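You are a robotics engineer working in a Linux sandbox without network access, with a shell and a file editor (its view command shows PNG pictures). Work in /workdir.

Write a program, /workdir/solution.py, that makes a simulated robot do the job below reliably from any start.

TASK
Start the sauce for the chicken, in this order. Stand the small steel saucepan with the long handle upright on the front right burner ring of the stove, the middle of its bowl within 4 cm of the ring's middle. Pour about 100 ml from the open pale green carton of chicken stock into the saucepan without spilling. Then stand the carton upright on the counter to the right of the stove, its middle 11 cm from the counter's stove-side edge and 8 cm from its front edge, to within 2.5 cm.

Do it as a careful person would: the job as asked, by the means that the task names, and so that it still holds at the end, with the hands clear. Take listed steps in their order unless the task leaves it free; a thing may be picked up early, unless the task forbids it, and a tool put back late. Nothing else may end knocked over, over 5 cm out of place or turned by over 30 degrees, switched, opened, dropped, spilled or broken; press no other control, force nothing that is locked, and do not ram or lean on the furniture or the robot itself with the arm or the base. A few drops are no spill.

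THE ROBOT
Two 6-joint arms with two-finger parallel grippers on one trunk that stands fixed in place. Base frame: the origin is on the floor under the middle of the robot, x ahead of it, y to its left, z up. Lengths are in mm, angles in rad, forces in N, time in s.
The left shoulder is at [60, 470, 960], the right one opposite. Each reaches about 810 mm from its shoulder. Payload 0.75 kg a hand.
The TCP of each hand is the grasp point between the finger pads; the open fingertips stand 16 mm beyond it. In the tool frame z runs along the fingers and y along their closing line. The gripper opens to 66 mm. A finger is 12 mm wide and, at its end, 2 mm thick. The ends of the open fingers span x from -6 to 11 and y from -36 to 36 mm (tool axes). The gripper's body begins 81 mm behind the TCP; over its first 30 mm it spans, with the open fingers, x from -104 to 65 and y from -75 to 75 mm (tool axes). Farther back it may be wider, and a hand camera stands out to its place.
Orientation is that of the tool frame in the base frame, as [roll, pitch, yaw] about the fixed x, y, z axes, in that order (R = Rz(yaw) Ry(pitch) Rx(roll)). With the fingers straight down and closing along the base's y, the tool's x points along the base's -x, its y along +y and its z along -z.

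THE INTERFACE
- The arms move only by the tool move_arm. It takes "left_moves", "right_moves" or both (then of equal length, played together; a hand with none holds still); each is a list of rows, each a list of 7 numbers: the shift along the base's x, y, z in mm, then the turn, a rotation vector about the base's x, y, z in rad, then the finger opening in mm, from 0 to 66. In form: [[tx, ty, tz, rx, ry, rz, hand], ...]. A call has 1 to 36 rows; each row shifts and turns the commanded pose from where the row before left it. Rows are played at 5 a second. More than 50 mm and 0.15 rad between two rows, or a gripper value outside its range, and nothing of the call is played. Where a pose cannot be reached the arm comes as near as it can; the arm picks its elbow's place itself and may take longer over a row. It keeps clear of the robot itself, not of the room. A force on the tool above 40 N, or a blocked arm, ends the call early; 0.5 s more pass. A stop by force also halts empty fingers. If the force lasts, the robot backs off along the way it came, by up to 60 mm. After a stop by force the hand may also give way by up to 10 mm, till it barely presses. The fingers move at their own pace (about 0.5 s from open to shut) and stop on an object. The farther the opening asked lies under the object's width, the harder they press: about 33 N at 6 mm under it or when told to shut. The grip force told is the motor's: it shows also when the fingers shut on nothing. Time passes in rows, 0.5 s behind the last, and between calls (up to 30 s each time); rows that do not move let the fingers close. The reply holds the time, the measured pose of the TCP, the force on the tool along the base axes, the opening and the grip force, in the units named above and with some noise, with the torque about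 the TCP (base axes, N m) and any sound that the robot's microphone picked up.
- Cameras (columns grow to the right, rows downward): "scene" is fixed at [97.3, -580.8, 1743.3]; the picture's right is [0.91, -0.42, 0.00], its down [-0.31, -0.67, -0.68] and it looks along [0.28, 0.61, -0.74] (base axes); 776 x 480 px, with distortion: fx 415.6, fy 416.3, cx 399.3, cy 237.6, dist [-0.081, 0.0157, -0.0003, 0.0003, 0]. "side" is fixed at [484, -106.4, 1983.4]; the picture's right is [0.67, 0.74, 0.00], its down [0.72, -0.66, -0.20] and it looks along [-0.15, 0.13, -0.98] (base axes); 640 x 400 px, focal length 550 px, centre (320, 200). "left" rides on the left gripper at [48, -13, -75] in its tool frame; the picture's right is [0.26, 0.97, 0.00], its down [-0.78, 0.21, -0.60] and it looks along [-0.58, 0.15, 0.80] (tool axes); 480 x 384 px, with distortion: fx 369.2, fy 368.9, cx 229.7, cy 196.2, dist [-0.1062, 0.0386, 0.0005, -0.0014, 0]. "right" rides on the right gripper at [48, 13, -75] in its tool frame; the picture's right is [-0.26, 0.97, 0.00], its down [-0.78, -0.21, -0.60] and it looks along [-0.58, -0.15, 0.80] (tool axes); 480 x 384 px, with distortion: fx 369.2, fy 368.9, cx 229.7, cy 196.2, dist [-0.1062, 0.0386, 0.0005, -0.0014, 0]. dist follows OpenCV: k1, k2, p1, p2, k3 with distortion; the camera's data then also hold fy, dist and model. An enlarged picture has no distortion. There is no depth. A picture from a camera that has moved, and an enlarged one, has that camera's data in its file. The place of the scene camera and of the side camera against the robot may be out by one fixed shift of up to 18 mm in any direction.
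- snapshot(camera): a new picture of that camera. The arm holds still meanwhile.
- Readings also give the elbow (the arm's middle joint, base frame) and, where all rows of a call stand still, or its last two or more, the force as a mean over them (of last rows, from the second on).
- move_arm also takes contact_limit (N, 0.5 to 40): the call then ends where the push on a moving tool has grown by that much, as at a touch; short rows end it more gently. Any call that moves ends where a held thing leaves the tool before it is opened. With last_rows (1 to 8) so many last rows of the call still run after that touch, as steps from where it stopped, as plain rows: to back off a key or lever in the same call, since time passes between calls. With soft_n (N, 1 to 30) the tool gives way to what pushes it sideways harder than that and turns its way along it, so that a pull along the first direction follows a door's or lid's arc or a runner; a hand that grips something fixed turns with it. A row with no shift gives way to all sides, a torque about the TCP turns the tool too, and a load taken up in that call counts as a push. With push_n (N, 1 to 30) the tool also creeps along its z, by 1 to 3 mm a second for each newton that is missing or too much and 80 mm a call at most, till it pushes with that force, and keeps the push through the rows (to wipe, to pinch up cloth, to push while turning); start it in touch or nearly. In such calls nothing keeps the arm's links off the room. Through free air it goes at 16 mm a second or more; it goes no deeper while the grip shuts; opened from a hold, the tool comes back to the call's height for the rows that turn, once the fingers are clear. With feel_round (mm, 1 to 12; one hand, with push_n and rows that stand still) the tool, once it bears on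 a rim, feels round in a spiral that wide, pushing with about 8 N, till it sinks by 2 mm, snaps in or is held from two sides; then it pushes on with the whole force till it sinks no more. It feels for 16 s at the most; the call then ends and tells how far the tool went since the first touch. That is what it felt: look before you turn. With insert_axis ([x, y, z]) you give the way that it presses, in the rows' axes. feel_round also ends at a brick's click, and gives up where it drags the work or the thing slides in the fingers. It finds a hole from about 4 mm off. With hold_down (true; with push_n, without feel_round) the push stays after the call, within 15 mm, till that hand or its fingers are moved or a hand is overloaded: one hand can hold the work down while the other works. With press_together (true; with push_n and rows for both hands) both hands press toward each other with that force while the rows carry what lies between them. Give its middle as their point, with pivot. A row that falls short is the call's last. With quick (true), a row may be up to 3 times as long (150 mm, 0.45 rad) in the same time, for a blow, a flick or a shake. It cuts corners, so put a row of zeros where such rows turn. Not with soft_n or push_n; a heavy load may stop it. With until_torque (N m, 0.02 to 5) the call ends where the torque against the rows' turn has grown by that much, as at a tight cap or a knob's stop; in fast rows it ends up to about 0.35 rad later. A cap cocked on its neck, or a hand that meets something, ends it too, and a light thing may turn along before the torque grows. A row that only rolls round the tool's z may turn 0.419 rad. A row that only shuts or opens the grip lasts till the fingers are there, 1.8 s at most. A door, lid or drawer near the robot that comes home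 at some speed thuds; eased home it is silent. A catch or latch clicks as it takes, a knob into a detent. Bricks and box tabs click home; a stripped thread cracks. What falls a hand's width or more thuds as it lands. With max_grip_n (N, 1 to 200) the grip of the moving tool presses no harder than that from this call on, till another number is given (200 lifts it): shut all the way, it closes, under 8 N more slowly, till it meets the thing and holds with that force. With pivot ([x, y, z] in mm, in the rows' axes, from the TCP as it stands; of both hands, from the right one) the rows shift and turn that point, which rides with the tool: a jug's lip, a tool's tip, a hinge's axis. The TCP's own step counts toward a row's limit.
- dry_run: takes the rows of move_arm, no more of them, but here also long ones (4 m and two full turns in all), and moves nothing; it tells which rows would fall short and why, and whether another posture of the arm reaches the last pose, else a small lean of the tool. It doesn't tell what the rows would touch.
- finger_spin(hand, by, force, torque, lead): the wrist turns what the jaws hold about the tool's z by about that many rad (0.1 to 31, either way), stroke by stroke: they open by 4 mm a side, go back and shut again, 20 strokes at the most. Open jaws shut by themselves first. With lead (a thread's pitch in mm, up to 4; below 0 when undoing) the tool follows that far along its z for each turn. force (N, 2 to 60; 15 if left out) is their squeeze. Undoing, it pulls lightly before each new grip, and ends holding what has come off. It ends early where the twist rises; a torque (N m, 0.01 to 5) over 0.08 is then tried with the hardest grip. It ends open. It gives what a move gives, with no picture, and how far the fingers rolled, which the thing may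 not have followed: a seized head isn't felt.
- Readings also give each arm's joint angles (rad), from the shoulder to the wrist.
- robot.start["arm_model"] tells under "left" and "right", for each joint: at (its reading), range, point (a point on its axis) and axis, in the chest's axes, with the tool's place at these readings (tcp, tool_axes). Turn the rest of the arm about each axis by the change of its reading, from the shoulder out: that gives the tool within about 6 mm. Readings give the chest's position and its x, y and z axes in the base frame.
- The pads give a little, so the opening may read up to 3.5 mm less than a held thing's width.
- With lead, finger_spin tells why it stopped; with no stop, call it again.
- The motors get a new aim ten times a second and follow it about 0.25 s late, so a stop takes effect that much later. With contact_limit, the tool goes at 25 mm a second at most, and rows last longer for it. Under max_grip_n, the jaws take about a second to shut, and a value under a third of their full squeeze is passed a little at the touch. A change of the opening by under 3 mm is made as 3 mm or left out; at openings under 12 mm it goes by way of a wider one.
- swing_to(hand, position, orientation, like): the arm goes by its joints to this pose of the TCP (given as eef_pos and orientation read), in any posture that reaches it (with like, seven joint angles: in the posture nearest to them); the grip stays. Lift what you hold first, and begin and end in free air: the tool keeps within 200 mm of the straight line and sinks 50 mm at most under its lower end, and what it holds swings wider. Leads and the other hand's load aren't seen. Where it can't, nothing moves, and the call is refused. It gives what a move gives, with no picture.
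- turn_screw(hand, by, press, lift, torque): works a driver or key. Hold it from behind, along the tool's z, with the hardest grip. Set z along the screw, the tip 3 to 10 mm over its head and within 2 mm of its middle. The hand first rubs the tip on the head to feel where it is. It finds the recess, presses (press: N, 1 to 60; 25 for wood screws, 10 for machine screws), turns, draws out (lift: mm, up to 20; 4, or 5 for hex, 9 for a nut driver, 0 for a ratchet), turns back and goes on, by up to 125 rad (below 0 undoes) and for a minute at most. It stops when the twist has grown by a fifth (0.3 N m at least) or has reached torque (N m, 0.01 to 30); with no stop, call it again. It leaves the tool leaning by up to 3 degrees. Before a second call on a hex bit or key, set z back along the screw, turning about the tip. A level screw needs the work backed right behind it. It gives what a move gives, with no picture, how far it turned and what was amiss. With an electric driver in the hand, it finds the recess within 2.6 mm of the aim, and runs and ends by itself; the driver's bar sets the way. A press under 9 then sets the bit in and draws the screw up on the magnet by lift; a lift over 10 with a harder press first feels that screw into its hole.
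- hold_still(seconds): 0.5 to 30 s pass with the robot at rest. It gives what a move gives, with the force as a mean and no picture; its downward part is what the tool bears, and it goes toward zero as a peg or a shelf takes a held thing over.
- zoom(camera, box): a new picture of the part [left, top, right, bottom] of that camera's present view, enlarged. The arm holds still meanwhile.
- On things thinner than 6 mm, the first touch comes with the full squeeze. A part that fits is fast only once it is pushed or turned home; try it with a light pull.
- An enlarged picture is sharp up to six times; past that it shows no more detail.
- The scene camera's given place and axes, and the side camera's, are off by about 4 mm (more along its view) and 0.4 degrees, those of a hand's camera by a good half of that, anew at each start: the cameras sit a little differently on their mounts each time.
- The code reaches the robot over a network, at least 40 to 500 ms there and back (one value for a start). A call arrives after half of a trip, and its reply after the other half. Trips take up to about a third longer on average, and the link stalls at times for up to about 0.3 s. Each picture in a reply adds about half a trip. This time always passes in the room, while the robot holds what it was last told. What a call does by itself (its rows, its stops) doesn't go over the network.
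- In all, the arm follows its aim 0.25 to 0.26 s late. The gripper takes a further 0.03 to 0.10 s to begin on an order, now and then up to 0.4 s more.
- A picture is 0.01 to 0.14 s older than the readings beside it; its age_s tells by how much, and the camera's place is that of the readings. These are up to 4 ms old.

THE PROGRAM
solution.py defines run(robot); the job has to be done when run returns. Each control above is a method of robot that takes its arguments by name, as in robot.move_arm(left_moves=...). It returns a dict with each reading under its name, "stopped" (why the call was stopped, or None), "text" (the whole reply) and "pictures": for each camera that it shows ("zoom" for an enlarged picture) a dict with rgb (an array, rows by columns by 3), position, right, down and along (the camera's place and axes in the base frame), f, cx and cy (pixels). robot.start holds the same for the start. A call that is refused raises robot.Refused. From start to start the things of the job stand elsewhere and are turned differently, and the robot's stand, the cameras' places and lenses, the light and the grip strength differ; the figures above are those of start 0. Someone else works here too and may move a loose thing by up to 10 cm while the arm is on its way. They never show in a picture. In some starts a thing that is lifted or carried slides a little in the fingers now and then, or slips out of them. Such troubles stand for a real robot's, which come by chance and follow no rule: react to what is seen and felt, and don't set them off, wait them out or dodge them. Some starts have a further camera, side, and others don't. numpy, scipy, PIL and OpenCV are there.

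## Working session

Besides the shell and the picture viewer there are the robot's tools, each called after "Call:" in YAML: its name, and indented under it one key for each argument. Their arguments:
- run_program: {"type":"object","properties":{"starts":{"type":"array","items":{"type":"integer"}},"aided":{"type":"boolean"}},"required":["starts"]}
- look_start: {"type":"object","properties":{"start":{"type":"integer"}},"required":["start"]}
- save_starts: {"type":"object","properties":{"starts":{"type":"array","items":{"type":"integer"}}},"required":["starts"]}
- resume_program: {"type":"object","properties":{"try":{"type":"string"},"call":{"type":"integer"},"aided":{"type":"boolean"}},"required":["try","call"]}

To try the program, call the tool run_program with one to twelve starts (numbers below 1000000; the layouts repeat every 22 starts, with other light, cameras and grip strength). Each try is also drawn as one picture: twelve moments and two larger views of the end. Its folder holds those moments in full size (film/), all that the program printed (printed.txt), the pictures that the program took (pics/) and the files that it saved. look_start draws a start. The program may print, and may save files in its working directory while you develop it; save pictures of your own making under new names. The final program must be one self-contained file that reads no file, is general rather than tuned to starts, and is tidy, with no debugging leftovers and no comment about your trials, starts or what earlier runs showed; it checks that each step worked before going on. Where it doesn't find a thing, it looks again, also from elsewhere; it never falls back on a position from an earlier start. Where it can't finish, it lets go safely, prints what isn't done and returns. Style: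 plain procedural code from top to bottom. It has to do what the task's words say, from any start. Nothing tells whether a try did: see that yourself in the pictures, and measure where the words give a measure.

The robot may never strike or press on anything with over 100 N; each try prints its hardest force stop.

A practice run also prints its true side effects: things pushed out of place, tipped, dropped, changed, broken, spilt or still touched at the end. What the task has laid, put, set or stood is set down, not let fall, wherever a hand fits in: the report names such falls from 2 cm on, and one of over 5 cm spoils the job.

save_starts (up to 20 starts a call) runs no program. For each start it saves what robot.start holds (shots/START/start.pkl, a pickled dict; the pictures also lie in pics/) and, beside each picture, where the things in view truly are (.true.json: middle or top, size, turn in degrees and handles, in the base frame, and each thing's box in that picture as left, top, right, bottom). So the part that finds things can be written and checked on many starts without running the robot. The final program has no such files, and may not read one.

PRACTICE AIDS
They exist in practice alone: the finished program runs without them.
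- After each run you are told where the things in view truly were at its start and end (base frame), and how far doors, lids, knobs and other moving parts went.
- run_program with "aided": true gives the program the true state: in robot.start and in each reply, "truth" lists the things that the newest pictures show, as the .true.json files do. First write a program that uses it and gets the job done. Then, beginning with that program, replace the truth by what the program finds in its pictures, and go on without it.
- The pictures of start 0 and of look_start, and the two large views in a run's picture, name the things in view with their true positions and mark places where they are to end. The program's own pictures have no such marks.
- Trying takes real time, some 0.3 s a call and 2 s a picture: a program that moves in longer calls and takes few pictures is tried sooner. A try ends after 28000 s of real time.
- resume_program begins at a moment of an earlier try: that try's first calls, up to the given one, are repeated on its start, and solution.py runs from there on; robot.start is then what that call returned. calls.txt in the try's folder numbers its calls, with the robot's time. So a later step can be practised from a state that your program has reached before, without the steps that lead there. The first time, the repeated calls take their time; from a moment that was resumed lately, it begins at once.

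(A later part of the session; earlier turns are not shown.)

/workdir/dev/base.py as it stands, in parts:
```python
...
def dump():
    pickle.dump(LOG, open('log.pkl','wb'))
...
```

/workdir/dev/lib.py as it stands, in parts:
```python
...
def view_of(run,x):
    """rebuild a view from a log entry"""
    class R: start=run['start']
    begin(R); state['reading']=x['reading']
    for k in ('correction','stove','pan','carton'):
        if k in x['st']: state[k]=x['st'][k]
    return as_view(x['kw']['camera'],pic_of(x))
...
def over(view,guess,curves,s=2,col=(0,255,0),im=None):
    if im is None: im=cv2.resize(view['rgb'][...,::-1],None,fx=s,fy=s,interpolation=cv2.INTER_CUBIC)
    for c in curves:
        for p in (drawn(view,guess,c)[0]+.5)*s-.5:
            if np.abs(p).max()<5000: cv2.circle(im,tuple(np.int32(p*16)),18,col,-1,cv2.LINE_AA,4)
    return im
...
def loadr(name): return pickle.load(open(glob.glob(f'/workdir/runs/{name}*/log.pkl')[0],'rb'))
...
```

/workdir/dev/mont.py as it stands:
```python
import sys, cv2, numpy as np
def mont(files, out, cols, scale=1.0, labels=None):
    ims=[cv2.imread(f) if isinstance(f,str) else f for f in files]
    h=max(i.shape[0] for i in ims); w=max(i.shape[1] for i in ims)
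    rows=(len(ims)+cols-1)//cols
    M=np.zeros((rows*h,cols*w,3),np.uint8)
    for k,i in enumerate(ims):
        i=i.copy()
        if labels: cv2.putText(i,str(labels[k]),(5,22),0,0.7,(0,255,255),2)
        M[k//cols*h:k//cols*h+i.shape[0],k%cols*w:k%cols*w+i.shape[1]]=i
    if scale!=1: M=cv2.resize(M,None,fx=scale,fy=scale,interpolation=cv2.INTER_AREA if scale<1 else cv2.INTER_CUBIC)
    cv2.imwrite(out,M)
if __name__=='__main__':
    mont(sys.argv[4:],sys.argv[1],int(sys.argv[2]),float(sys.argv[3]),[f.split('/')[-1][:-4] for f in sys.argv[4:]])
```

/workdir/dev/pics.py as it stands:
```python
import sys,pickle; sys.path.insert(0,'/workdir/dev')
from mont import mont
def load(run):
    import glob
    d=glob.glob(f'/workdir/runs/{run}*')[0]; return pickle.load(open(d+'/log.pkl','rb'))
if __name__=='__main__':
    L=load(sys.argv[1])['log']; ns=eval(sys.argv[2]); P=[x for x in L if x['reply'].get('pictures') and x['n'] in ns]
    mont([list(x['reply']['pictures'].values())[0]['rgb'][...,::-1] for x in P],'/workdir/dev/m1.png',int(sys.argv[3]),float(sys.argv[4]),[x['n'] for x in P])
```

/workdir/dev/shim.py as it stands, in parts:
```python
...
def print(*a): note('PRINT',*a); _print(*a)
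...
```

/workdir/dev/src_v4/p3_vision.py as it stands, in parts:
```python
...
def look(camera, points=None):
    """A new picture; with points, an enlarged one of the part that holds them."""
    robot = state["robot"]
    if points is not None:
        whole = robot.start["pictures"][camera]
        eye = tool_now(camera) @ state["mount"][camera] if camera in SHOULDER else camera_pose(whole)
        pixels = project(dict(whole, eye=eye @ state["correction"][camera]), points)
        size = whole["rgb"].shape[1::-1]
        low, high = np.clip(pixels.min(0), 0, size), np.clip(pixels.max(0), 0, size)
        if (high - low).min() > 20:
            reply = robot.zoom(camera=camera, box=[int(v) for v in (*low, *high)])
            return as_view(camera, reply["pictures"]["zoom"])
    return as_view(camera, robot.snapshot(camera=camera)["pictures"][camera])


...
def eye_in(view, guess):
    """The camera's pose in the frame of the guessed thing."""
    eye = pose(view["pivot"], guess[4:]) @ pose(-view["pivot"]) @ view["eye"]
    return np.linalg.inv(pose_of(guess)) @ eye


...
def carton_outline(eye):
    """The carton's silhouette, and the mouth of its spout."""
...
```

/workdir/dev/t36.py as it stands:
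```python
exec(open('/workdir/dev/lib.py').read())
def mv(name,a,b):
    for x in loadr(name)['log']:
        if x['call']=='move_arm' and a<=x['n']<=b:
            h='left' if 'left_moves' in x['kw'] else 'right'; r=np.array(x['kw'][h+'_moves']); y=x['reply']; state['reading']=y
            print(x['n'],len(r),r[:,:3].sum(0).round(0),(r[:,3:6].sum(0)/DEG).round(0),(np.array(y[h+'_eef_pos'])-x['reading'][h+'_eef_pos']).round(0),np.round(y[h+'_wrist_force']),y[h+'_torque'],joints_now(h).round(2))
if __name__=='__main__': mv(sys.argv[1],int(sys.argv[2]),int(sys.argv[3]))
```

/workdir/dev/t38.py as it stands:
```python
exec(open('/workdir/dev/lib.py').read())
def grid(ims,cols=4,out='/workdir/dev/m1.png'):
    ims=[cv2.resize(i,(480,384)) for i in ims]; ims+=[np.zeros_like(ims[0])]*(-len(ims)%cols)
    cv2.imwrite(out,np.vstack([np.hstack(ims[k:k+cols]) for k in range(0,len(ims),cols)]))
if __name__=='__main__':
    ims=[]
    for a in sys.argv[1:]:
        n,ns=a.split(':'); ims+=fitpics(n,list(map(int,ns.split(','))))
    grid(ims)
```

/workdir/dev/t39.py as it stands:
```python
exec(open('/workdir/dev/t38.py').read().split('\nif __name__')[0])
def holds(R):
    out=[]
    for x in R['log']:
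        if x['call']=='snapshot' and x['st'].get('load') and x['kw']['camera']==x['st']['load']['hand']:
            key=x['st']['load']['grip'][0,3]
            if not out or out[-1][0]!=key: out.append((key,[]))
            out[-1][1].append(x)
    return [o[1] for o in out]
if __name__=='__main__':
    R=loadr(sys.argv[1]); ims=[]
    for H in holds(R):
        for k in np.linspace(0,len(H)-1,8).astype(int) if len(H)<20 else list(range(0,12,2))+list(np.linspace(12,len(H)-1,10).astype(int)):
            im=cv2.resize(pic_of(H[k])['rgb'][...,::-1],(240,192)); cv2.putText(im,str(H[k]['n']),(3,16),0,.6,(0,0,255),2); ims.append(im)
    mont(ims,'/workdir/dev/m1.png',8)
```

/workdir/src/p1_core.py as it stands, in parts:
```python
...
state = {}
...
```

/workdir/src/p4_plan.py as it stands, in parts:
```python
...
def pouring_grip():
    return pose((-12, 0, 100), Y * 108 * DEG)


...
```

```bash
cd /workdir && export OMP_NUM_THREADS=1 && cat dev/lib.py | head -80; python3 dev/t36.py 019_start46 396 412; python3 dev/t36.py 019_start46 444 462
```

```text
import sys,time,pickle,glob; sys.path.insert(0,'/workdir/dev')
exec(''.join(open(f).read() for f in sorted(glob.glob('/workdir/src/p[1-8]*.py'))))
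from pics import load
from mont import mont
from geo import shot
np.set_printoptions(precision=2, suppress=True, linewidth=200)
def pic_of(x):
    p=list(x['reply']['pictures'].values())[0]
    return p if p['rgb'].ndim==3 else dict(p,rgb=cv2.imdecode(p['rgb'],1))
def view_of(run,x):
    """rebuild a view from a log entry"""
    class R: start=run['start']
    begin(R); state['reading']=x['reading']
    for k in ('correction','stove','pan','carton'):
        if k in x['st']: state[k]=x['st'][k]
    return as_view(x['kw']['camera'],pic_of(x))
def overlay(view,curves,eye=None,s=2,col=(0,255,0),im=None):
    if im is None: im=cv2.resize(view['rgb'][...,::-1],None,fx=s,fy=s,interpolation=cv2.INTER_CUBIC)
    for c in curves:
        for p in (project(view,c,eye)+.5)*s-.5:
            if np.abs(p).max()<5000: cv2.circle(im,tuple(np.int32(p*16)),16,col,-1,cv2.LINE_AA,4)
    return im
def over(view,guess,curves,s=2,col=(0,255,0),im=None):
    if im is None: im=cv2.resize(view['rgb'][...,::-1],None,fx=s,fy=s,interpolation=cv2.INTER_CUBIC)
    for c in curves:
        for p in (drawn(view,guess,c)[0]+.5)*s-.5:
            if np.abs(p).max()<5000: cv2.circle(im,tuple(np.int32(p*16)),18,col,-1,cv2.LINE_AA,4)
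    return im
def entry(R,n): return [x for x in R['log'] if x['n']==n][0]
def plot(series,w=600,h=480,xstep=2,title=''):
    im=np.full((h,w,3),255,np.uint8); X_=np.concatenate([s[0] for s in series]); Y_=np.concatenate([s[1] for s in series])
    x0,x1,y0,y1=X_.min(),X_.max(),np.nanmin(Y_),np.nanmax(Y_); fx=lambda x:40+(x-x0)/(x1-x0)*(w-50); fy=lambda y:h-25-(y-y0)/(y1-y0+1e-9)*(h-40)
    for x in np.arange(np.ceil(x0/xstep)*xstep,x1,xstep): cv2.line(im,(int(fx(x)),0),(int(fx(x)),h-20),(220,220,220)); cv2.putText(im,f'{x:g}',(int(fx(x))-8,h-5),0,.4,(0,0,0))
    for y in np.linspace(y0,y1,6): cv2.putText(im,f'{y:.3g}',(0,int(fy(y))+4),0,.4,(0,0,0))
    cols=[(200,0,0),(0,140,0),(0,0,220),(0,140,200),(160,0,160),(130,130,0),(0,0,0),(120,120,120)]
    for i,s in enumerate(series):
        cv2.polylines(im,[np.int32(np.c_[fx(np.asarray(s[0])),fy(np.nan_to_num(s[1]))]*16)],False,cols[i%8],1,cv2.LINE_AA,4); cv2.putText(im,str(s[2]),(w-130,14+13*i),0,.4,cols[i%8])
    cv2.putText(im,title,(45,14),0,.5,(0,0,0)); return im
def loadr(name): return pickle.load(open(glob.glob(f'/workdir/runs/{name}*/log.pkl')[0],'rb'))
OUT=dict(ring=ring_outline,rim=rim_outline,pan=pan_outline,carton=carton_outline)
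def fitpic(R,n,s=1,k=-1):
    x=entry(R,n); v=view_of(R,x)
    if not x.get('fits'): im=cv2.resize(v['rgb'][...,::-1],None,fx=s,fy=s); txt=f'{n}'
    else:
        o,g,sh,e=x['fits'][k]; im=over(v,g,OUT[o](eye_in(v,g)[:3,3]),s=s); txt=f'{n} {o} {sh:.2f}'
    im=np.ascontiguousarray(im); cv2.putText(im,txt,(3,16),0,.6,(0,0,255),2); return im
def fitpics(name,ns,cols=4,h=384):
    R=loadr(name); ims=[fitpic(R,n) for n in ns]; return [cv2.resize(i,(480,384)) if i.shape[0]!=384 else i for i in ims]
def moves(name,a,b):
    for x in loadr(name)['log']:
        if x['call']=='move_arm' and a<=x['n']<=b:
            h='left' if 'left_moves' in x['kw'] else 'right'; r=np.array(x['kw'][h+'_moves']); y=x['reply']
            print(x['n'],x['tag'],h[0],len(r),r[:,:3].sum(0).round(1),(np.array(y[h+'_eef_pos'])-x['reading'][h+'_eef_pos']).round(1),y[h+'_eef_pos'],np.round(y[h+'_wrist_force']),y[h+'_gripper_width'])
396 4 [  0.  -0. -26.] [-0. -0. -0.] [  3.   3. -42.] [18. 22.  9.] [-0.2, 0.31, -0.14] [ 0.87  0.64  0.77 -0.48  1.24  0.65]
397 5 [ -2.  -4. -10.] [ 1. -1. -0.] [ -2.  -4. -14.] [18. 22.  7.] [-0.17, 0.34, -0.13] [ 0.87  0.58  0.92 -0.51  1.13  0.72]
398 2 [0. 0. 3.] [ 0. -0.  0.] [-0. -0.  0.] [-0. -1. -7.] [0.21, -0.2, 0.15] [ 0.87  0.58  0.92 -0.51  1.13  0.72]
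399 2 [0. 0. 3.] [ 0. -0.  0.] [0. 0. 5.] [-2. -4. -9.] [0.19, -0.28, 0.14] [ 0.87  0.58  0.91 -0.51  1.14  0.71]
400 3 [0. 0. 0.] [0. 0. 0.] [ 0. -0.  0.] [ 4.  5. -1.] [0.09, 0.06, 0.05] [ 0.87  0.58  0.91 -0.51  1.14  0.71]
401 3 [ 0. -0. 27.] [-0.  0. -2.] [-2. -3. 45.] [-17. -22. -13.] [0.26, -0.13, 0.16] [ 0.88  0.58  0.76 -0.5   1.26  0.69]
403 4 [-11.  -6. -18.] [-1.  1. -0.] [-7. -5. -2.] [17. 19. 19.] [0.11, 0.13, -0.15] [ 0.89  0.53  0.86 -0.53  1.22  0.73]
405 5 [-28. -20. -16.] [-1.  2. -2.] [-26. -22.   1.] [16. 15. 25.] [0.31, 0.12, -0.21] [ 0.91  0.39  1.09 -0.57  1.16  0.83]
407 1 [ 0.  0. -4.] [0. 0. 0.] [-0. -0.  0.] [14. 14. 26.] [0.15, 0.24, -0.2] [ 0.91  0.39  1.1  -0.57  1.16  0.83]
408 1 [ 0.  0. -4.] [0. 0. 0.] [ 1.  0. -0.] [15. 16. 27.] [0.07, 0.29, -0.17] [ 0.91  0.39  1.1  -0.57  1.16  0.83]
409 1 [ 0.  0. -4.] [0. 0. 0.] [ 0. -0. -0.] [16. 18. 31.] [0.04, 0.35, -0.21] [ 0.91  0.38  1.12 -0.58  1.14  0.83]
410 3 [0. 0. 0.] [0. 0. 0.] [ -5.   2. -33.] [ 1. -0.  4.] [0.1, -0.25, 0.16] [ 0.91  0.41  1.15 -0.56  1.15  0.83]
411 4 [ 2. -1. 38.] [ 1. -1.  0.] [ 2. -1. 28.] [-11. -16. -10.] [0.32, -0.1, 0.18] [ 0.91  0.41  1.06 -0.55  1.22  0.79]
412 5 [ 3. -1. 48.] [ 2. -2.  0.] [ 1. -0. 52.] [-16. -18. -12.] [0.17, -0.29, 0.1] [ 0.91  0.42  0.89 -0.54  1.31  0.72]
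445 4 [  2.  -0. -26.] [ 0. -0.  0.] [  1.   3. -30.] [16. 23.  7.] [-0.16, 0.28, -0.13] [ 0.9   0.49  0.98 -0.55  1.21  0.78]
446 4 [  3.  -3. -21.] [ 0. -0. -1.] [  2.  -4. -22.] [16. 22.  6.] [-0.19, 0.28, -0.12] [ 0.9   0.48  1.08 -0.57  1.14  0.83]
447 3 [0. 0. 0.] [0. 0. 0.] [ 0. -1.  0.] [11. 17.  2.] [-0.18, 0.02, -0.13] [ 0.9   0.48  1.08 -0.57  1.14  0.83]
448 3 [ 0. -0. 27.] [-0.  0. -3.] [-0. -4. 43.] [-7. -9. -4.] [0.04, 0.14, 0.01] [ 0.9   0.48  0.94 -0.58  1.26  0.82]
450 4 [-11.  -4. -16.] [-1.  1. -0.] [-4. -4. -0.] [17. 18. 18.] [0.22, 0.03, -0.17] [ 0.91  0.45  1.   -0.61  1.23  0.86]
452 5 [-28. -16. -15.] [-1.  2. -0.] [-29. -18.  -0.] [16. 16. 24.] [0.38, 0.07, -0.29] [ 0.93  0.33  1.18 -0.61  1.2   0.92]
454 5 [-18. -14. -15.] [-2.  1. -0.] [-5. -1.  1.] [-12. -15. -10.] [0.09, -0.18, 0.17] [ 0.94  0.31  1.22 -0.62  1.19  0.94]
455 10 [-13. -13. -16.] [-2.  2. -1.] [ -7. -12.  -0.] [13. 17. 17.] [0.18, 0.06, -0.11] [ 0.94  0.26  1.29 -0.64  1.18  0.97]
457 1 [ 0.  0. -4.] [0. 0. 0.] [-1. -1.  0.] [12. 15. 21.] [-0.03, 0.38, -0.19] [ 0.94  0.25  1.3  -0.64  1.17  0.97]
458 1 [ 0.  0. -4.] [0. 0. 0.] [ 0. -0. -0.] [12. 14. 22.] [-0.06, 0.45, -0.2] [ 0.94  0.25  1.31 -0.65  1.16  0.98]
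459 1 [ 0.  0. -4.] [0. 0. 0.] [-0. -0.  0.] [12. 14. 24.] [-0.13, 0.44, -0.2] [ 0.94  0.24  1.32 -0.65  1.15  0.99]
460 3 [0. 0. 0.] [0. 0. 0.] [ -3.  -0. -19.] [0. 1. 5.] [0.14, -0.27, 0.27] [ 0.94  0.26  1.34 -0.64  1.16  0.99]
461 4 [ 1.  0. 36.] [ 1. -1.  0.] [ 0.  0. 28.] [ -9. -15.  -8.] [0.26, -0.09, 0.14] [ 0.94  0.26  1.25 -0.62  1.23  0.93]
462 5 [ 2.  0. 44.] [ 1. -2.  0.] [ 2. -0. 45.] [-11. -16. -12.] [0.14, -0.3, 0.15] [ 0.94  0.26  1.11 -0.62  1.31  0.87]
```

```bash
cd /workdir && export OMP_NUM_THREADS=1 && python3 dev/t38.py 019_start46:400,402,404,406,447,449,451,453,456 019_start49:90,100,102
```

```text
Traceback (most recent call last):
  File "/workdir/dev/t38.py", line 8, in <module>
    n,ns=a.split(':'); ims+=fitpics(n,list(map(int,ns.split(','))))
                            ~~~~~~~^^^^^^^^^^^^^^^^^^^^^^^^^^^^^^^^
  File "<string>", line 48, in fitpics
  File "<string>", line 42, in fitpic
  File "<string>", line 16, in view_of
KeyError: 'camera'
```

```bash
cd /workdir && export OMP_NUM_THREADS=1 && cat > dev/t50.py <<'EOF'
exec(open('/workdir/dev/t38.py').read().split("if __name__")[0])
def heldpics(name,a,b):
    R=loadr(name); ims=[]
    for x in R['log']:
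        if a<=x['n']<=b and x['call']=='snapshot' and x['st'].get('load'):
            v=view_of(R,x); L=x['st']['load']; state['load']=L; state['mount']=x['st']['mount']
            v=dict(v,eye=L['seat']@state['mount'][L['hand']]@state['correction'][L['hand']],pivot=L['seat'][:3,3])
            if x.get('fits'):
                o,g,sh,e=x['fits'][-1]; im=over(v,g,carton_outline(eye_in(v,g)[:3,3]),s=1); t=f"{x['n']} dz {g[2]:.0f} sh {sh:.2f}"
            else: im=v['rgb'][...,::-1].copy(); t=str(x['n'])
            im=np.ascontiguousarray(im); cv2.putText(im,t,(3,16),0,.6,(0,0,255),2); ims.append(im)
    return ims
if __name__=='__main__':
    ims=[]
    for s in sys.argv[1:]:
        n,a,b=s.split(':'); ims+=heldpics(n,int(a),int(b))
    grid(ims)
EOF
python3 dev/t50.py 019_start46:400:407 019_start46:447:457 019_start49:88:103
```

```text
(no output)
```

View /workdir/dev/m1.png

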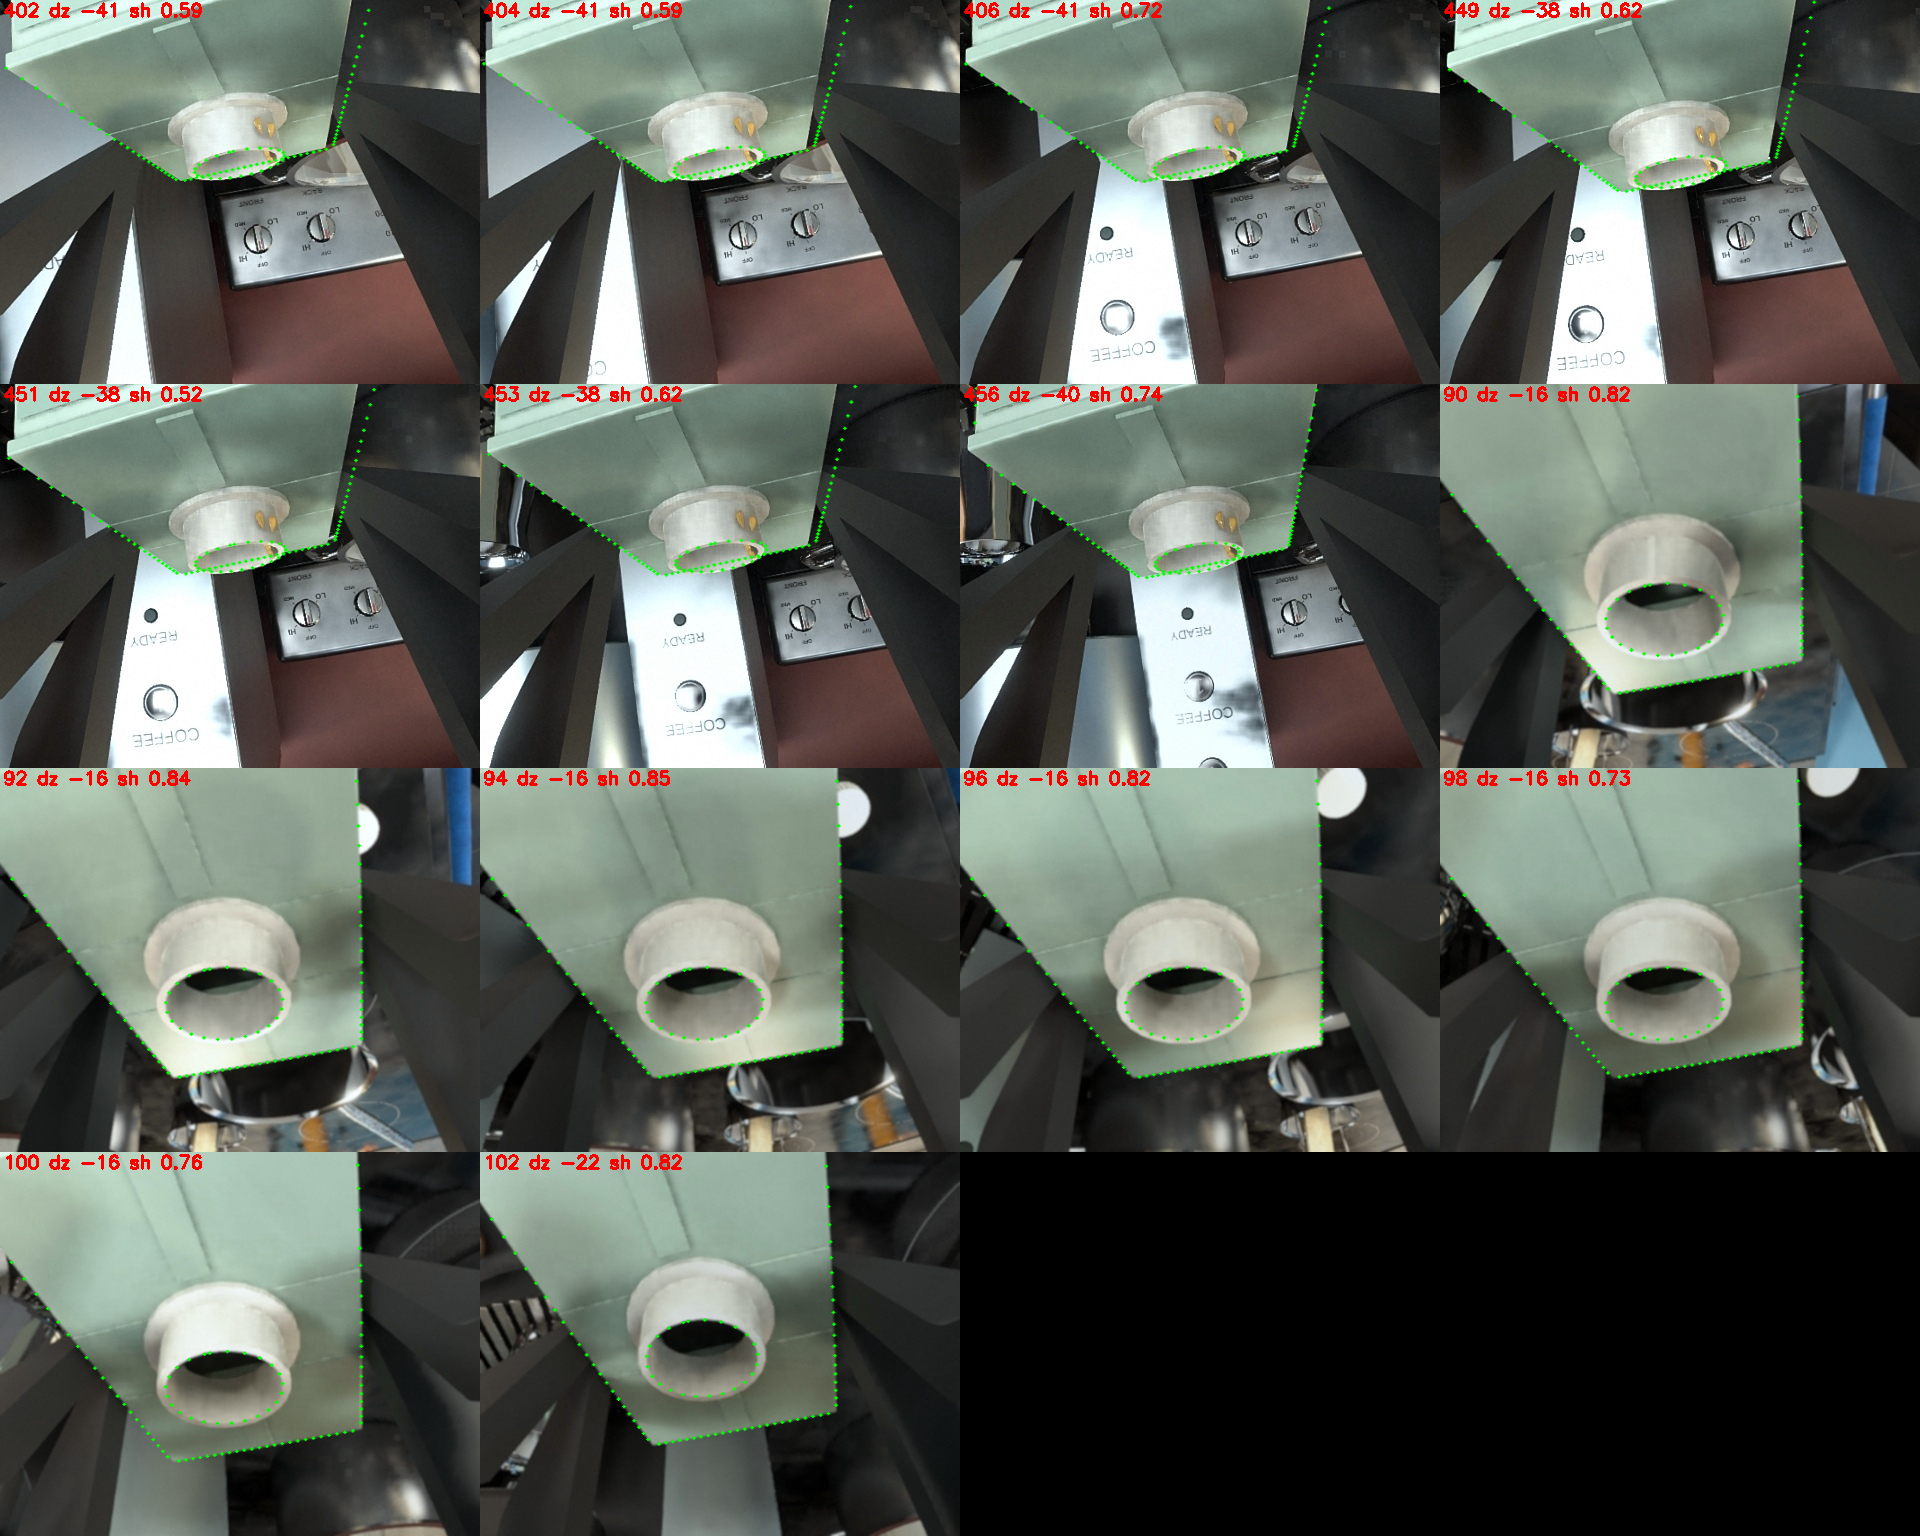

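```bash
cd /workdir && export OMP_NUM_THREADS=1 && cat > dev/t51.py <<'EOF'
exec(open('/workdir/dev/t38.py').read().split("if __name__")[0])
import os
for d in sorted(glob.glob('/workdir/runs/019_*')):
    R=loadr(os.path.basename(d)); out=[]; last=-9
    for x in R['log']:
        L=x['st'].get('load')
        if x['call']=='snapshot' and L and L['name']=='carton' and L['marks'] is None and x.get('fits') and x['fits'][-1][0]=='carton':
            o,g,sh,e=x['fits'][-1]
            if x['n']-last>6: out.append(f"\n   {x['n']}:")
            last=x['n']; out.append(f"{g[2]:.0f}/{sh*100:.0f}")
    print(os.path.basename(d),' '.join(out))
EOF
python3 dev/t51.py
```

```text
019_start46 
   97: -19/24 -24/27 -23/19 -20/29 -17/33 -17/28 -23/20 -23/19 -21/25 -21/27 
   402: -41/59 -41/59 -41/72 
   449: -38/62 -38/52 -38/62 -40/74 
   491: -28/37 -28/37 -28/37 -28/37 -29/37 -29/37 -29/37 -29/37
019_start49 
   90: -16/82 -16/84 -16/85 -16/82 -16/73 -16/76 -22/82 
   138: -5/64 -37/43 -37/41 -23/34 -33/43 -52/49 -12/26
019_start55 
   119: -14/27 -11/24 -13/26 -11/27 1/21 1/27 1/29 -56/37 -57/37 -56/41 
   438: -45/33 -45/33 -45/28 -45/35 -30/0 -45/33 -45/33
019_start57 
   93: -34/60 -34/61 -33/59 -36/57 -31/44 -31/45 -31/41 -35/51 -35/60 -35/49
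019_start62 
   87: -34/32 -32/32 -34/35 -32/35 -32/34 -23/12 -10/19 -9/43 -8/37 -9/27
019_start63 
   77: -13/21 3/32 3/30 -13/21 3/32 3/26 -55/36 -12/26 -55/39 -56/35
019_start64 
   109: -25/20 -25/20 -20/20 -27/20 -27/28 -26/23 -25/25 -27/13 -27/19 -27/15
019_start66 
   75: -14/29 -17/19 -17/27 -15/11 -14/19 -15/23 -15/13 -15/17 -15/19 -15/11
019_start67 
   108: -6/64 -6/64 -5/26 -5/26 -5/24 -5/22 -6/61 -4/61 -4/61 -5/24
019_start69 
   82: -19/19 -16/15 -16/20 -16/21 -16/24 -16/23 -21/19 -16/17 -16/21 -16/20
019_start74 
   147: -42/27 -42/28 -42/29 -42/27 -4/22 -7/22 -8/22 -7/22 -7/22 -7/22
019_start76 
   101: 2/80 2/77 2/76 -3/77 -22/23 -22/31
```

```bash
cd /workdir && export OMP_NUM_THREADS=1 && python3 dev/t50.py 019_start57:92:97 019_start57:108:121 019_start49:138:142 019_start46:491:492 019_start62:87:88 019_start74:147:148 019_start55:438:439 && python3 dev/t36.py 019_start57 88 126;  sed -n '/^76 TAKE/,/^140 TAKE/p' runs/019_start57/notes.txt | cut -c1-150
```

```text
89 4 [ -0.   2. -27.] [-0. -0.  0.] [  0.   0. -27.] [30. 10. 12.] [-0.08, 0.37, 0.03] [ 0.35  0.49  0.83  0.14  1.78 -1.18]
90 4 [ -1.   3. -27.] [-0. -0.  0.] [ -3.   3. -26.] [26. 10.  9.] [-0.14, 0.31, 0.02] [ 0.37  0.45  0.97  0.13  1.67 -1.19]
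91 3 [0. 0. 0.] [0. 0. 0.] [-0.  0.  0.] [16.  5.  2.] [0.02, 0.02, -0.01] [ 0.37  0.45  0.97  0.13  1.67 -1.2 ]
92 3 [ 0.  0. 27.] [ 0.  0. -1.] [-1. -1. 39.] [6. 1. 4.] [-0.07, 0.4, 0.1] [ 0.37  0.46  0.83  0.12  1.78 -1.17]
94 4 [ -1.  -1. -12.] [-0.  1. -6.] [ 0.  1. -3.] [24.  9. 23.] [-0.13, 0.3, 0.31] [ 0.37  0.44  0.87  0.12  1.74 -1.08]
96 4 [-5. -6. -9.] [ -1.   1. -14.] [-5. -6. -0.] [24.  8. 25.] [-0.2, 0.02, 0.44] [ 0.37  0.38  0.96  0.1   1.68 -0.85]
98 4 [-4. -5. -8.] [ -0.   1. -13.] [-5. -5. -1.] [22.  7. 31.] [-0.14, 0.18, 0.49] [ 0.37  0.34  1.03  0.09  1.64 -0.62]
100 4 [-4. -5. -8.] [ -1.   1. -13.] [-1. -0.  0.] [4. 2. 3.] [-0.12, 0.41, -0.03] [ 0.37  0.34  1.04  0.08  1.63 -0.6 ]
101 11 [-3. -4. -8.] [ -1.   1. -12.] [-1. -4.  0.] [22.  6. 21.] [-0.04, 0.42, 0.25] [ 0.37  0.31  1.08  0.05  1.6  -0.41]
103 4 [-7. -6. -8.] [ -0.   2. -14.] [-5. -9.  0.] [23.  6. 25.] [-0.3, 0.25, 0.27] [ 0.38  0.28  1.13  0.01  1.58 -0.17]
105 4 [-7. -3. -8.] [  0.   1. -13.] [-7. -7. -0.] [20.  4. 30.] [-0.44, 0.26, 0.54] [ 0.38  0.24  1.19 -0.01  1.56  0.05]
107 4 [-5. -3. -8.] [ -0.   1. -13.] [-3.  1. -0.] [-12.  -4.  -9.] [0.12, -0.37, -0.03] [ 0.39  0.23  1.2  -0.02  1.56  0.15]
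108 8 [-2. -3. -8.] [-1.  1. -8.] [ 1. -2. -0.] [17.  6. 18.] [0.18, 0.15, 0.38] [ 0.39  0.23  1.2  -0.04  1.56  0.27]
110 4 [-9. -8. -8.] [ -0.   1. -15.] [ -8. -11.   0.] [20.  5. 24.] [-0.06, 0.13, 0.3] [ 0.39  0.2   1.25 -0.08  1.56  0.53]
112 2 [-5. -1. -8.] [ 0.  2. -7.] [-4. -3. -0.] [19.  2. 29.] [-0.01, -0.13, 0.55] [ 0.39  0.19  1.25 -0.09  1.57  0.63]
114 2 [-1.  2. -6.] [ 0.  1. -0.] [-1. -0.  0.] [-4. -2. -4.] [-0.03, -0.23, -0.04] [ 0.39  0.19  1.25 -0.09  1.57  0.65]
115 2 [-0.  2. -6.] [0. 1. 0.] [ 0.  0. -0.] [ 5.  3. 11.] [-0.35, 0.53, -0.03] [ 0.39  0.19  1.25 -0.09  1.57  0.65]
116 2 [-0.  2. -6.] [0. 1. 0.] [ 0. -0. -0.] [ 2. -0. 13.] [-0.57, 0.13, -0.11] [ 0.39  0.19  1.26 -0.09  1.57  0.64]
117 1 [ 0.  0. -4.] [0. 0. 0.] [ 0.  0. -0.] [14.  4. 25.] [-0.83, 0.78, -0.15] [ 0.39  0.19  1.26 -0.09  1.57  0.64]
118 1 [ 0.  0. -4.] [0. 0. 0.] [ 0.  0. -0.] [12.  3. 29.] [-0.66, 0.85, -0.13] [ 0.39  0.18  1.27 -0.09  1.55  0.64]
119 1 [ 0.  0. -4.] [0. 0. 0.] [ 0.  0. -0.] [14.  3. 31.] [-0.66, 0.8, -0.04] [ 0.39  0.17  1.29 -0.09  1.53  0.64]
120 1 [ 0.  0. -4.] [0. 0. 0.] [ 0.  0. -0.] [12.  6. 36.] [-0.61, 0.77, -0.08] [ 0.39  0.16  1.3  -0.09  1.52  0.64]
121 1 [ 0.  0. -4.] [0. 0. 0.] [-0.  0. -0.] [-6. -3. -3.] [-0.14, -0.3, -0.02] [ 0.39  0.16  1.3  -0.09  1.51  0.64]
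122 1 [ 0. -0. -4.] [-0.  0. -0.] [-0.  0.  0.] [5. 1. 8.] [0.04, 0.42, -0.03] [ 0.39  0.16  1.3  -0.09  1.51  0.64]
123 1 [ 0.  0. -4.] [0. 0. 0.] [ 0. -0. -0.] [12.  5. 20.] [-0.41, 0.77, -0.17] [ 0.39  0.16  1.31 -0.09  1.5   0.64]
124 1 [ 0.  0. -4.] [0. 0. 0.] [-0. -1. -0.] [ 9.  6. 22.] [-0.55, 0.86, -0.13] [ 0.39  0.15  1.32 -0.1   1.49  0.64]
125 2 [ 0.  0. 15.] [0. 0. 0.] [-2. -0.  3.] [-18.  -8. -15.] [0.09, -0.37, -0.02] [ 0.39  0.16  1.3  -0.09  1.52  0.64]
126 3 [0. 0. 0.] [0. 0. 0.] [-0.  0.  0.] [-10.  -4.  -8.] [0.08, -0.41, 0.01] [ 0.39  0.16  1.3  -0.09  1.53  0.64]
76 TAKE carton right cost 4.6 [ 0.2  0.  -1. ] [-40.  30. 217.] [ 0.2  0.  -1. ] to yaw -15
80    line_up right carton err [ 0.5  0.3 -2.2] 0.5 [ 1.8 -0.7 -0.2] sh 0.92
83    line_up right carton err [-0.3 -0.4 -1.3] 0.3 [ 2.  -0.4 -0.1] sh 0.98
88    line_up right carton err [-0.3 -0.6 -1.2] 0.2 [ 2.1 -0.3 -0.1] sh 0.92
93   held [ 10.5   3.  136.6] 57.8 bias [ 1.1 -5. ]
100 STOP stopped in row 2 (right hand): the force on the tool passed its limit at 40 N (the readings are from after the stop); the commanded pose is n
107 STOP stopped in row 3 (right hand): the force on the tool passed its limit at 40 N (the readings are from after the stop); the commanded pose is n
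114 STOP stopped in row 2 (right hand): the force on the tool passed its limit at 40 N (the readings are from after the stop); the commanded pose is n
121 STOP stopped in row 1 (right hand): the force on the tool passed its limit at 40 N (the readings are from after the stop); the commanded pose is n
125   down from [ -96.8 -264.8   34.8] to [ -93.8 -265.3   36.5] tilt 3.1
132    fit_pan scene pan err [-6.2 -7.2  6.4] -0.5 [-0.1  0.  -0. ] sh 0.77 mark 1.22
132 FOUND pan [11.8  4.2] -164 true [14.7  6.2]
134    fit_carton scene carton err [-0.7  6.9 -3.6] 0.2 [ 0.  0. -0.] sh 0.99 mark 1.59
134 FOUND carton [ -91.4 -264.4] 167 true [ -92. -268.]
137    look_into_pan left rim err [ 11.  -13.6   7.2] -0.5 [-2.4 -2.2 -0.5] sh 0.48
140    look_into_pan left rim err [-2.3 18.7 11.9] -0.5 [ 5.7 -2.7 -0.6] sh 0.89
140 TAKE carton right cost 3.1 [ 1.   0.  -0.3] [-40. -30. 217.] [ 0.6  0.  -0.8] to yaw 12
```

View /workdir/dev/m1.png

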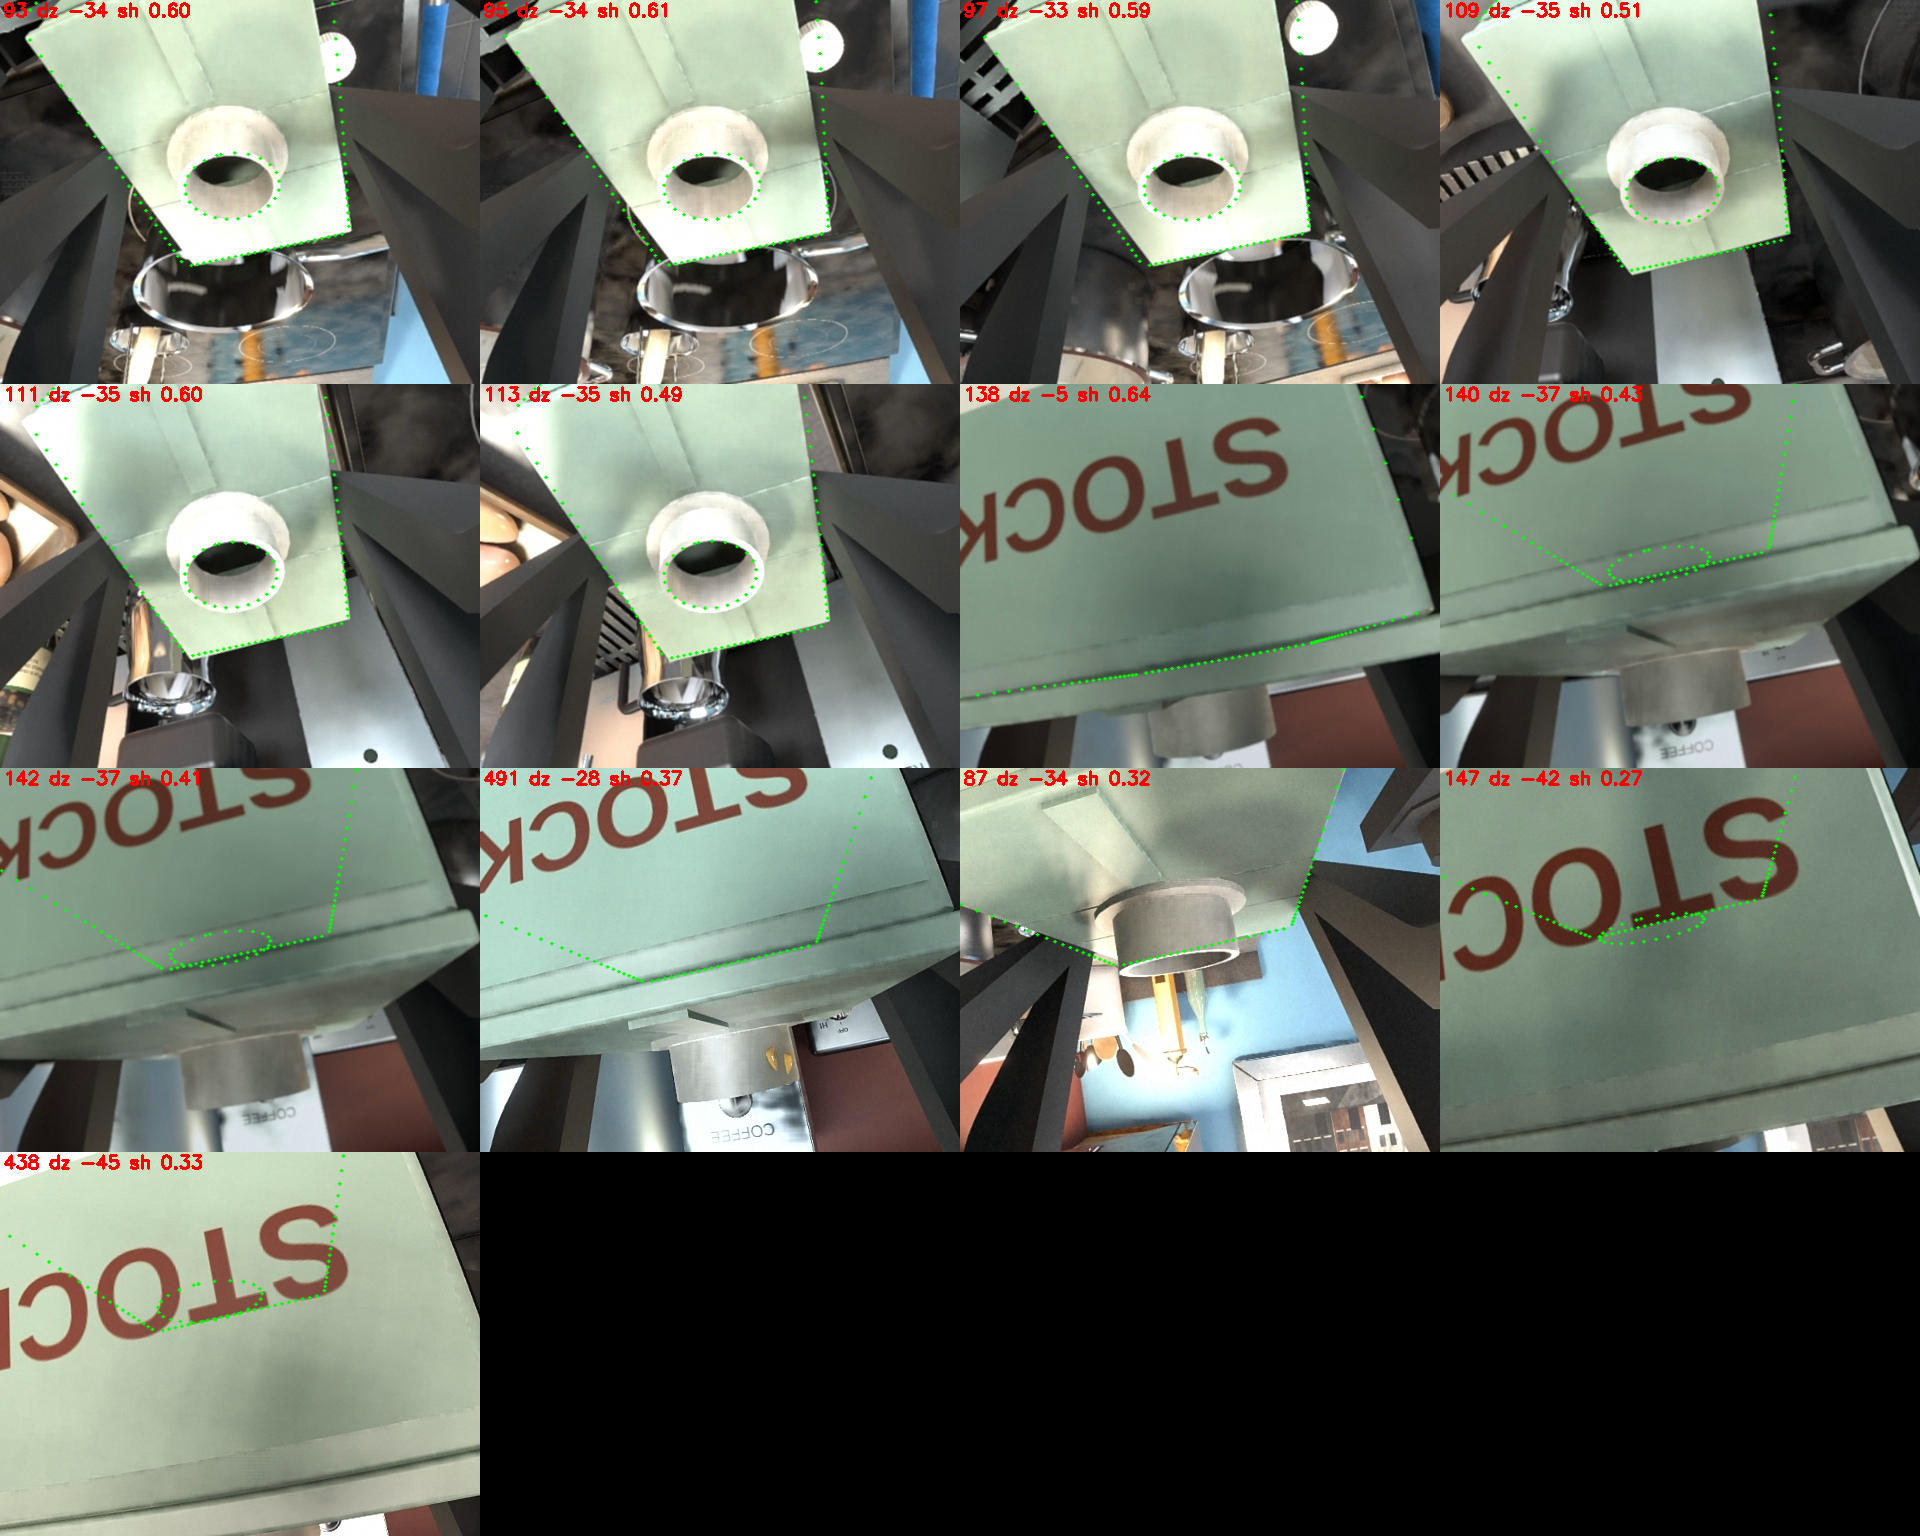

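```bash
cd /workdir && export OMP_NUM_THREADS=1
cat > dev/t52.py <<'EOF'
exec(open('/workdir/dev/t38.py').read().split("if __name__")[0])
import os
# collect top-grip pictures
S=[]
for d in sorted(glob.glob('/workdir/runs/01[89]_*')):
    nm=os.path.basename(d); R=loadr(nm); last=-99; seq=None; hover=None
    for x in R['log']:
        L=x['st'].get('load')
        if x['call']=='snapshot' and x['kw']['camera']=='right' and L and L['name']=='carton':
            seat=L.get('seat')
            if seat is None: continue
            if np.allclose(seat,pouring_grip()): continue
            v=view_of(R,x)
            if x['n']-last>8: seq=[]; S.append((nm,seq))
            last=x['n']
            seq.append(dict(n=x['n'],pic=x['reply']['pictures']['right'],seat=seat,mount=x['st']['mount']['right'],corr=x['st']['correction']['right'],open=x['reading']['right_gripper_width'],grip=L['grip']))
print(len(S),sum(len(s) for _,s in S))
pickle.dump(S,open('/workdir/dev/top.pkl','wb'))
for nm,s in S: print(nm,s[0]['n'],len(s),s[0]['seat'][:3,2])
EOF
python3 dev/t52.py; sed -n 1,40p dev/e_slide.py; sed -n 1,40p dev/t41.py
```

```text
17 142
019_start46 97 10 [ 0.42  0.   -0.91]
019_start46 402 3 [ 0.64  0.   -0.77]
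019_start46 449 4 [ 0.64  0.   -0.77]
019_start46 491 8 [ 0.64  0.   -0.77]
019_start49 90 7 [ 0.17  0.   -0.98]
019_start49 138 7 [ 0.64  0.   -0.77]
019_start55 119 10 [ 0.42  0.   -0.91]
019_start55 438 7 [ 0.64  0.   -0.77]
019_start57 93 10 [ 0.17  0.   -0.98]
019_start62 87 10 [ 0.71  0.   -0.71]
019_start63 77 10 [ 0.42  0.   -0.91]
019_start64 109 10 [ 0.42  0.   -0.91]
019_start66 75 10 [ 0.42  0.   -0.91]
019_start67 108 10 [ 0.64  0.   -0.77]
019_start69 82 10 [ 0.17  0.   -0.98]
019_start74 147 10 [ 0.71  0.   -0.71]
019_start76 101 6 [ 0.17  0.   -0.98]

_move=move
def move(hand,*a,**k):
    held=state['load'] is not None and state['load']['hand']==hand
    if held and 'seen' not in state['load']:
        state['load']['seen']=1; state['robot'].snapshot(camera=hand)
    r=_move(hand,*a,**k)
    if held and sys._getframe(1).f_code.co_name=='follow':
        state['load']['seen']+=1
        if state['load']['name']=='carton' or state['load']['seen']%2==0: state['robot'].snapshot(camera=hand)
    return r
exec(open('/workdir/dev/t39.py').read().split('\nif __name__ ==')[0].rsplit("if __name__",1)[0])
def hand_view(R,x,grip):
    v=view_of(R,x)
    v.update(eye=grip@state['mount']['right']@state['correction']['right'],pivot=grip[:3,3])
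    return v
def strokes_of(view,n=500):
    """short strokes along the edges of the print on the near face and the top"""
    eye=view['eye'][:3,3]; found=[]
    faces=[((-45,-27,20),Y,Z,108,286,eye[0]<-50),((-43,-27,165),Y,X,108,172,eye[2]>170)]
    for origin,a,b,na,nb,ok in faces:
        if not ok: continue
        i,j=np.meshgrid(np.arange(na),np.arange(nb))
        pts=origin+0.5*(i[...,None]*a+j[...,None]*b); px=project(view,pts)
        tex=cv2.GaussianBlur(np.sqrt(sample(view['image'],px).mean(-1)+10),(0,0),1)
        gx,gy=(cv2.Sobel(tex,-1,*d) for d in((1,0),(0,1)))
        mag=np.hypot(gx,gy)*(cv2.erode(sample(view['free'],px),np.ones((9,9)))>.99)
        if b is X: mag*=np.linalg.norm(pts[...,:2]-unit(-eye[:2])*8,axis=-1)>26
        k=mag>1.2
        t=unit(-gy[k][:,None]*a+gx[k][:,None]*b)
        found+=list(np.stack([pts[k]-.3*t,pts[k]],1))
    return found[::len(found)//n+1]
if __name__=='__main__':
  ims=[]
  for s in (46,49,51,55,57,62,63,48):
    R=loadr(f'018_start{s}')
    hs=[H for H in holds(R) if H[0]['st']['load']['name']=='carton'][:2]
    for H in hs:
        grip=H[0]['st']['load']['grip']; v0=hand_view(R,H[0],grip); st=strokes_of(v0)
        out=lambda eye: st+carton_outline(eye)
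        sp=np.array([5,1.5,14,1e-4,.005,.06,.005])
        for k in (0,-1):
            v=hand_view(R,H[k],grip); t=time.process_time()
            g=search(v,out,np.array([0,0,-8.*(k!=0),0,0,0,0]),sp); a=agreement(v,out,g[None],1)[0]; a0=agreement(v,out,np.zeros((1,7)),1)[0]
            print(s,H[k]['n'],len(st),g[:3],g[4:]/DEG,'%.2f %.2f'%(a,a0),'%.1fs'%(time.process_time()-t))
            im=cv2.resize(over(v,g,out(eye_in(v,g)[:3,3]),s=1),(240,192),interpolation=cv2.INTER_AREA); cv2.putText(im,f"{s}:{H[k]['n']}",(3,16),0,.6,(0,0,255),2); ims.append(im)
  mont(ims,'/workdir/dev/m1.png',8)
```

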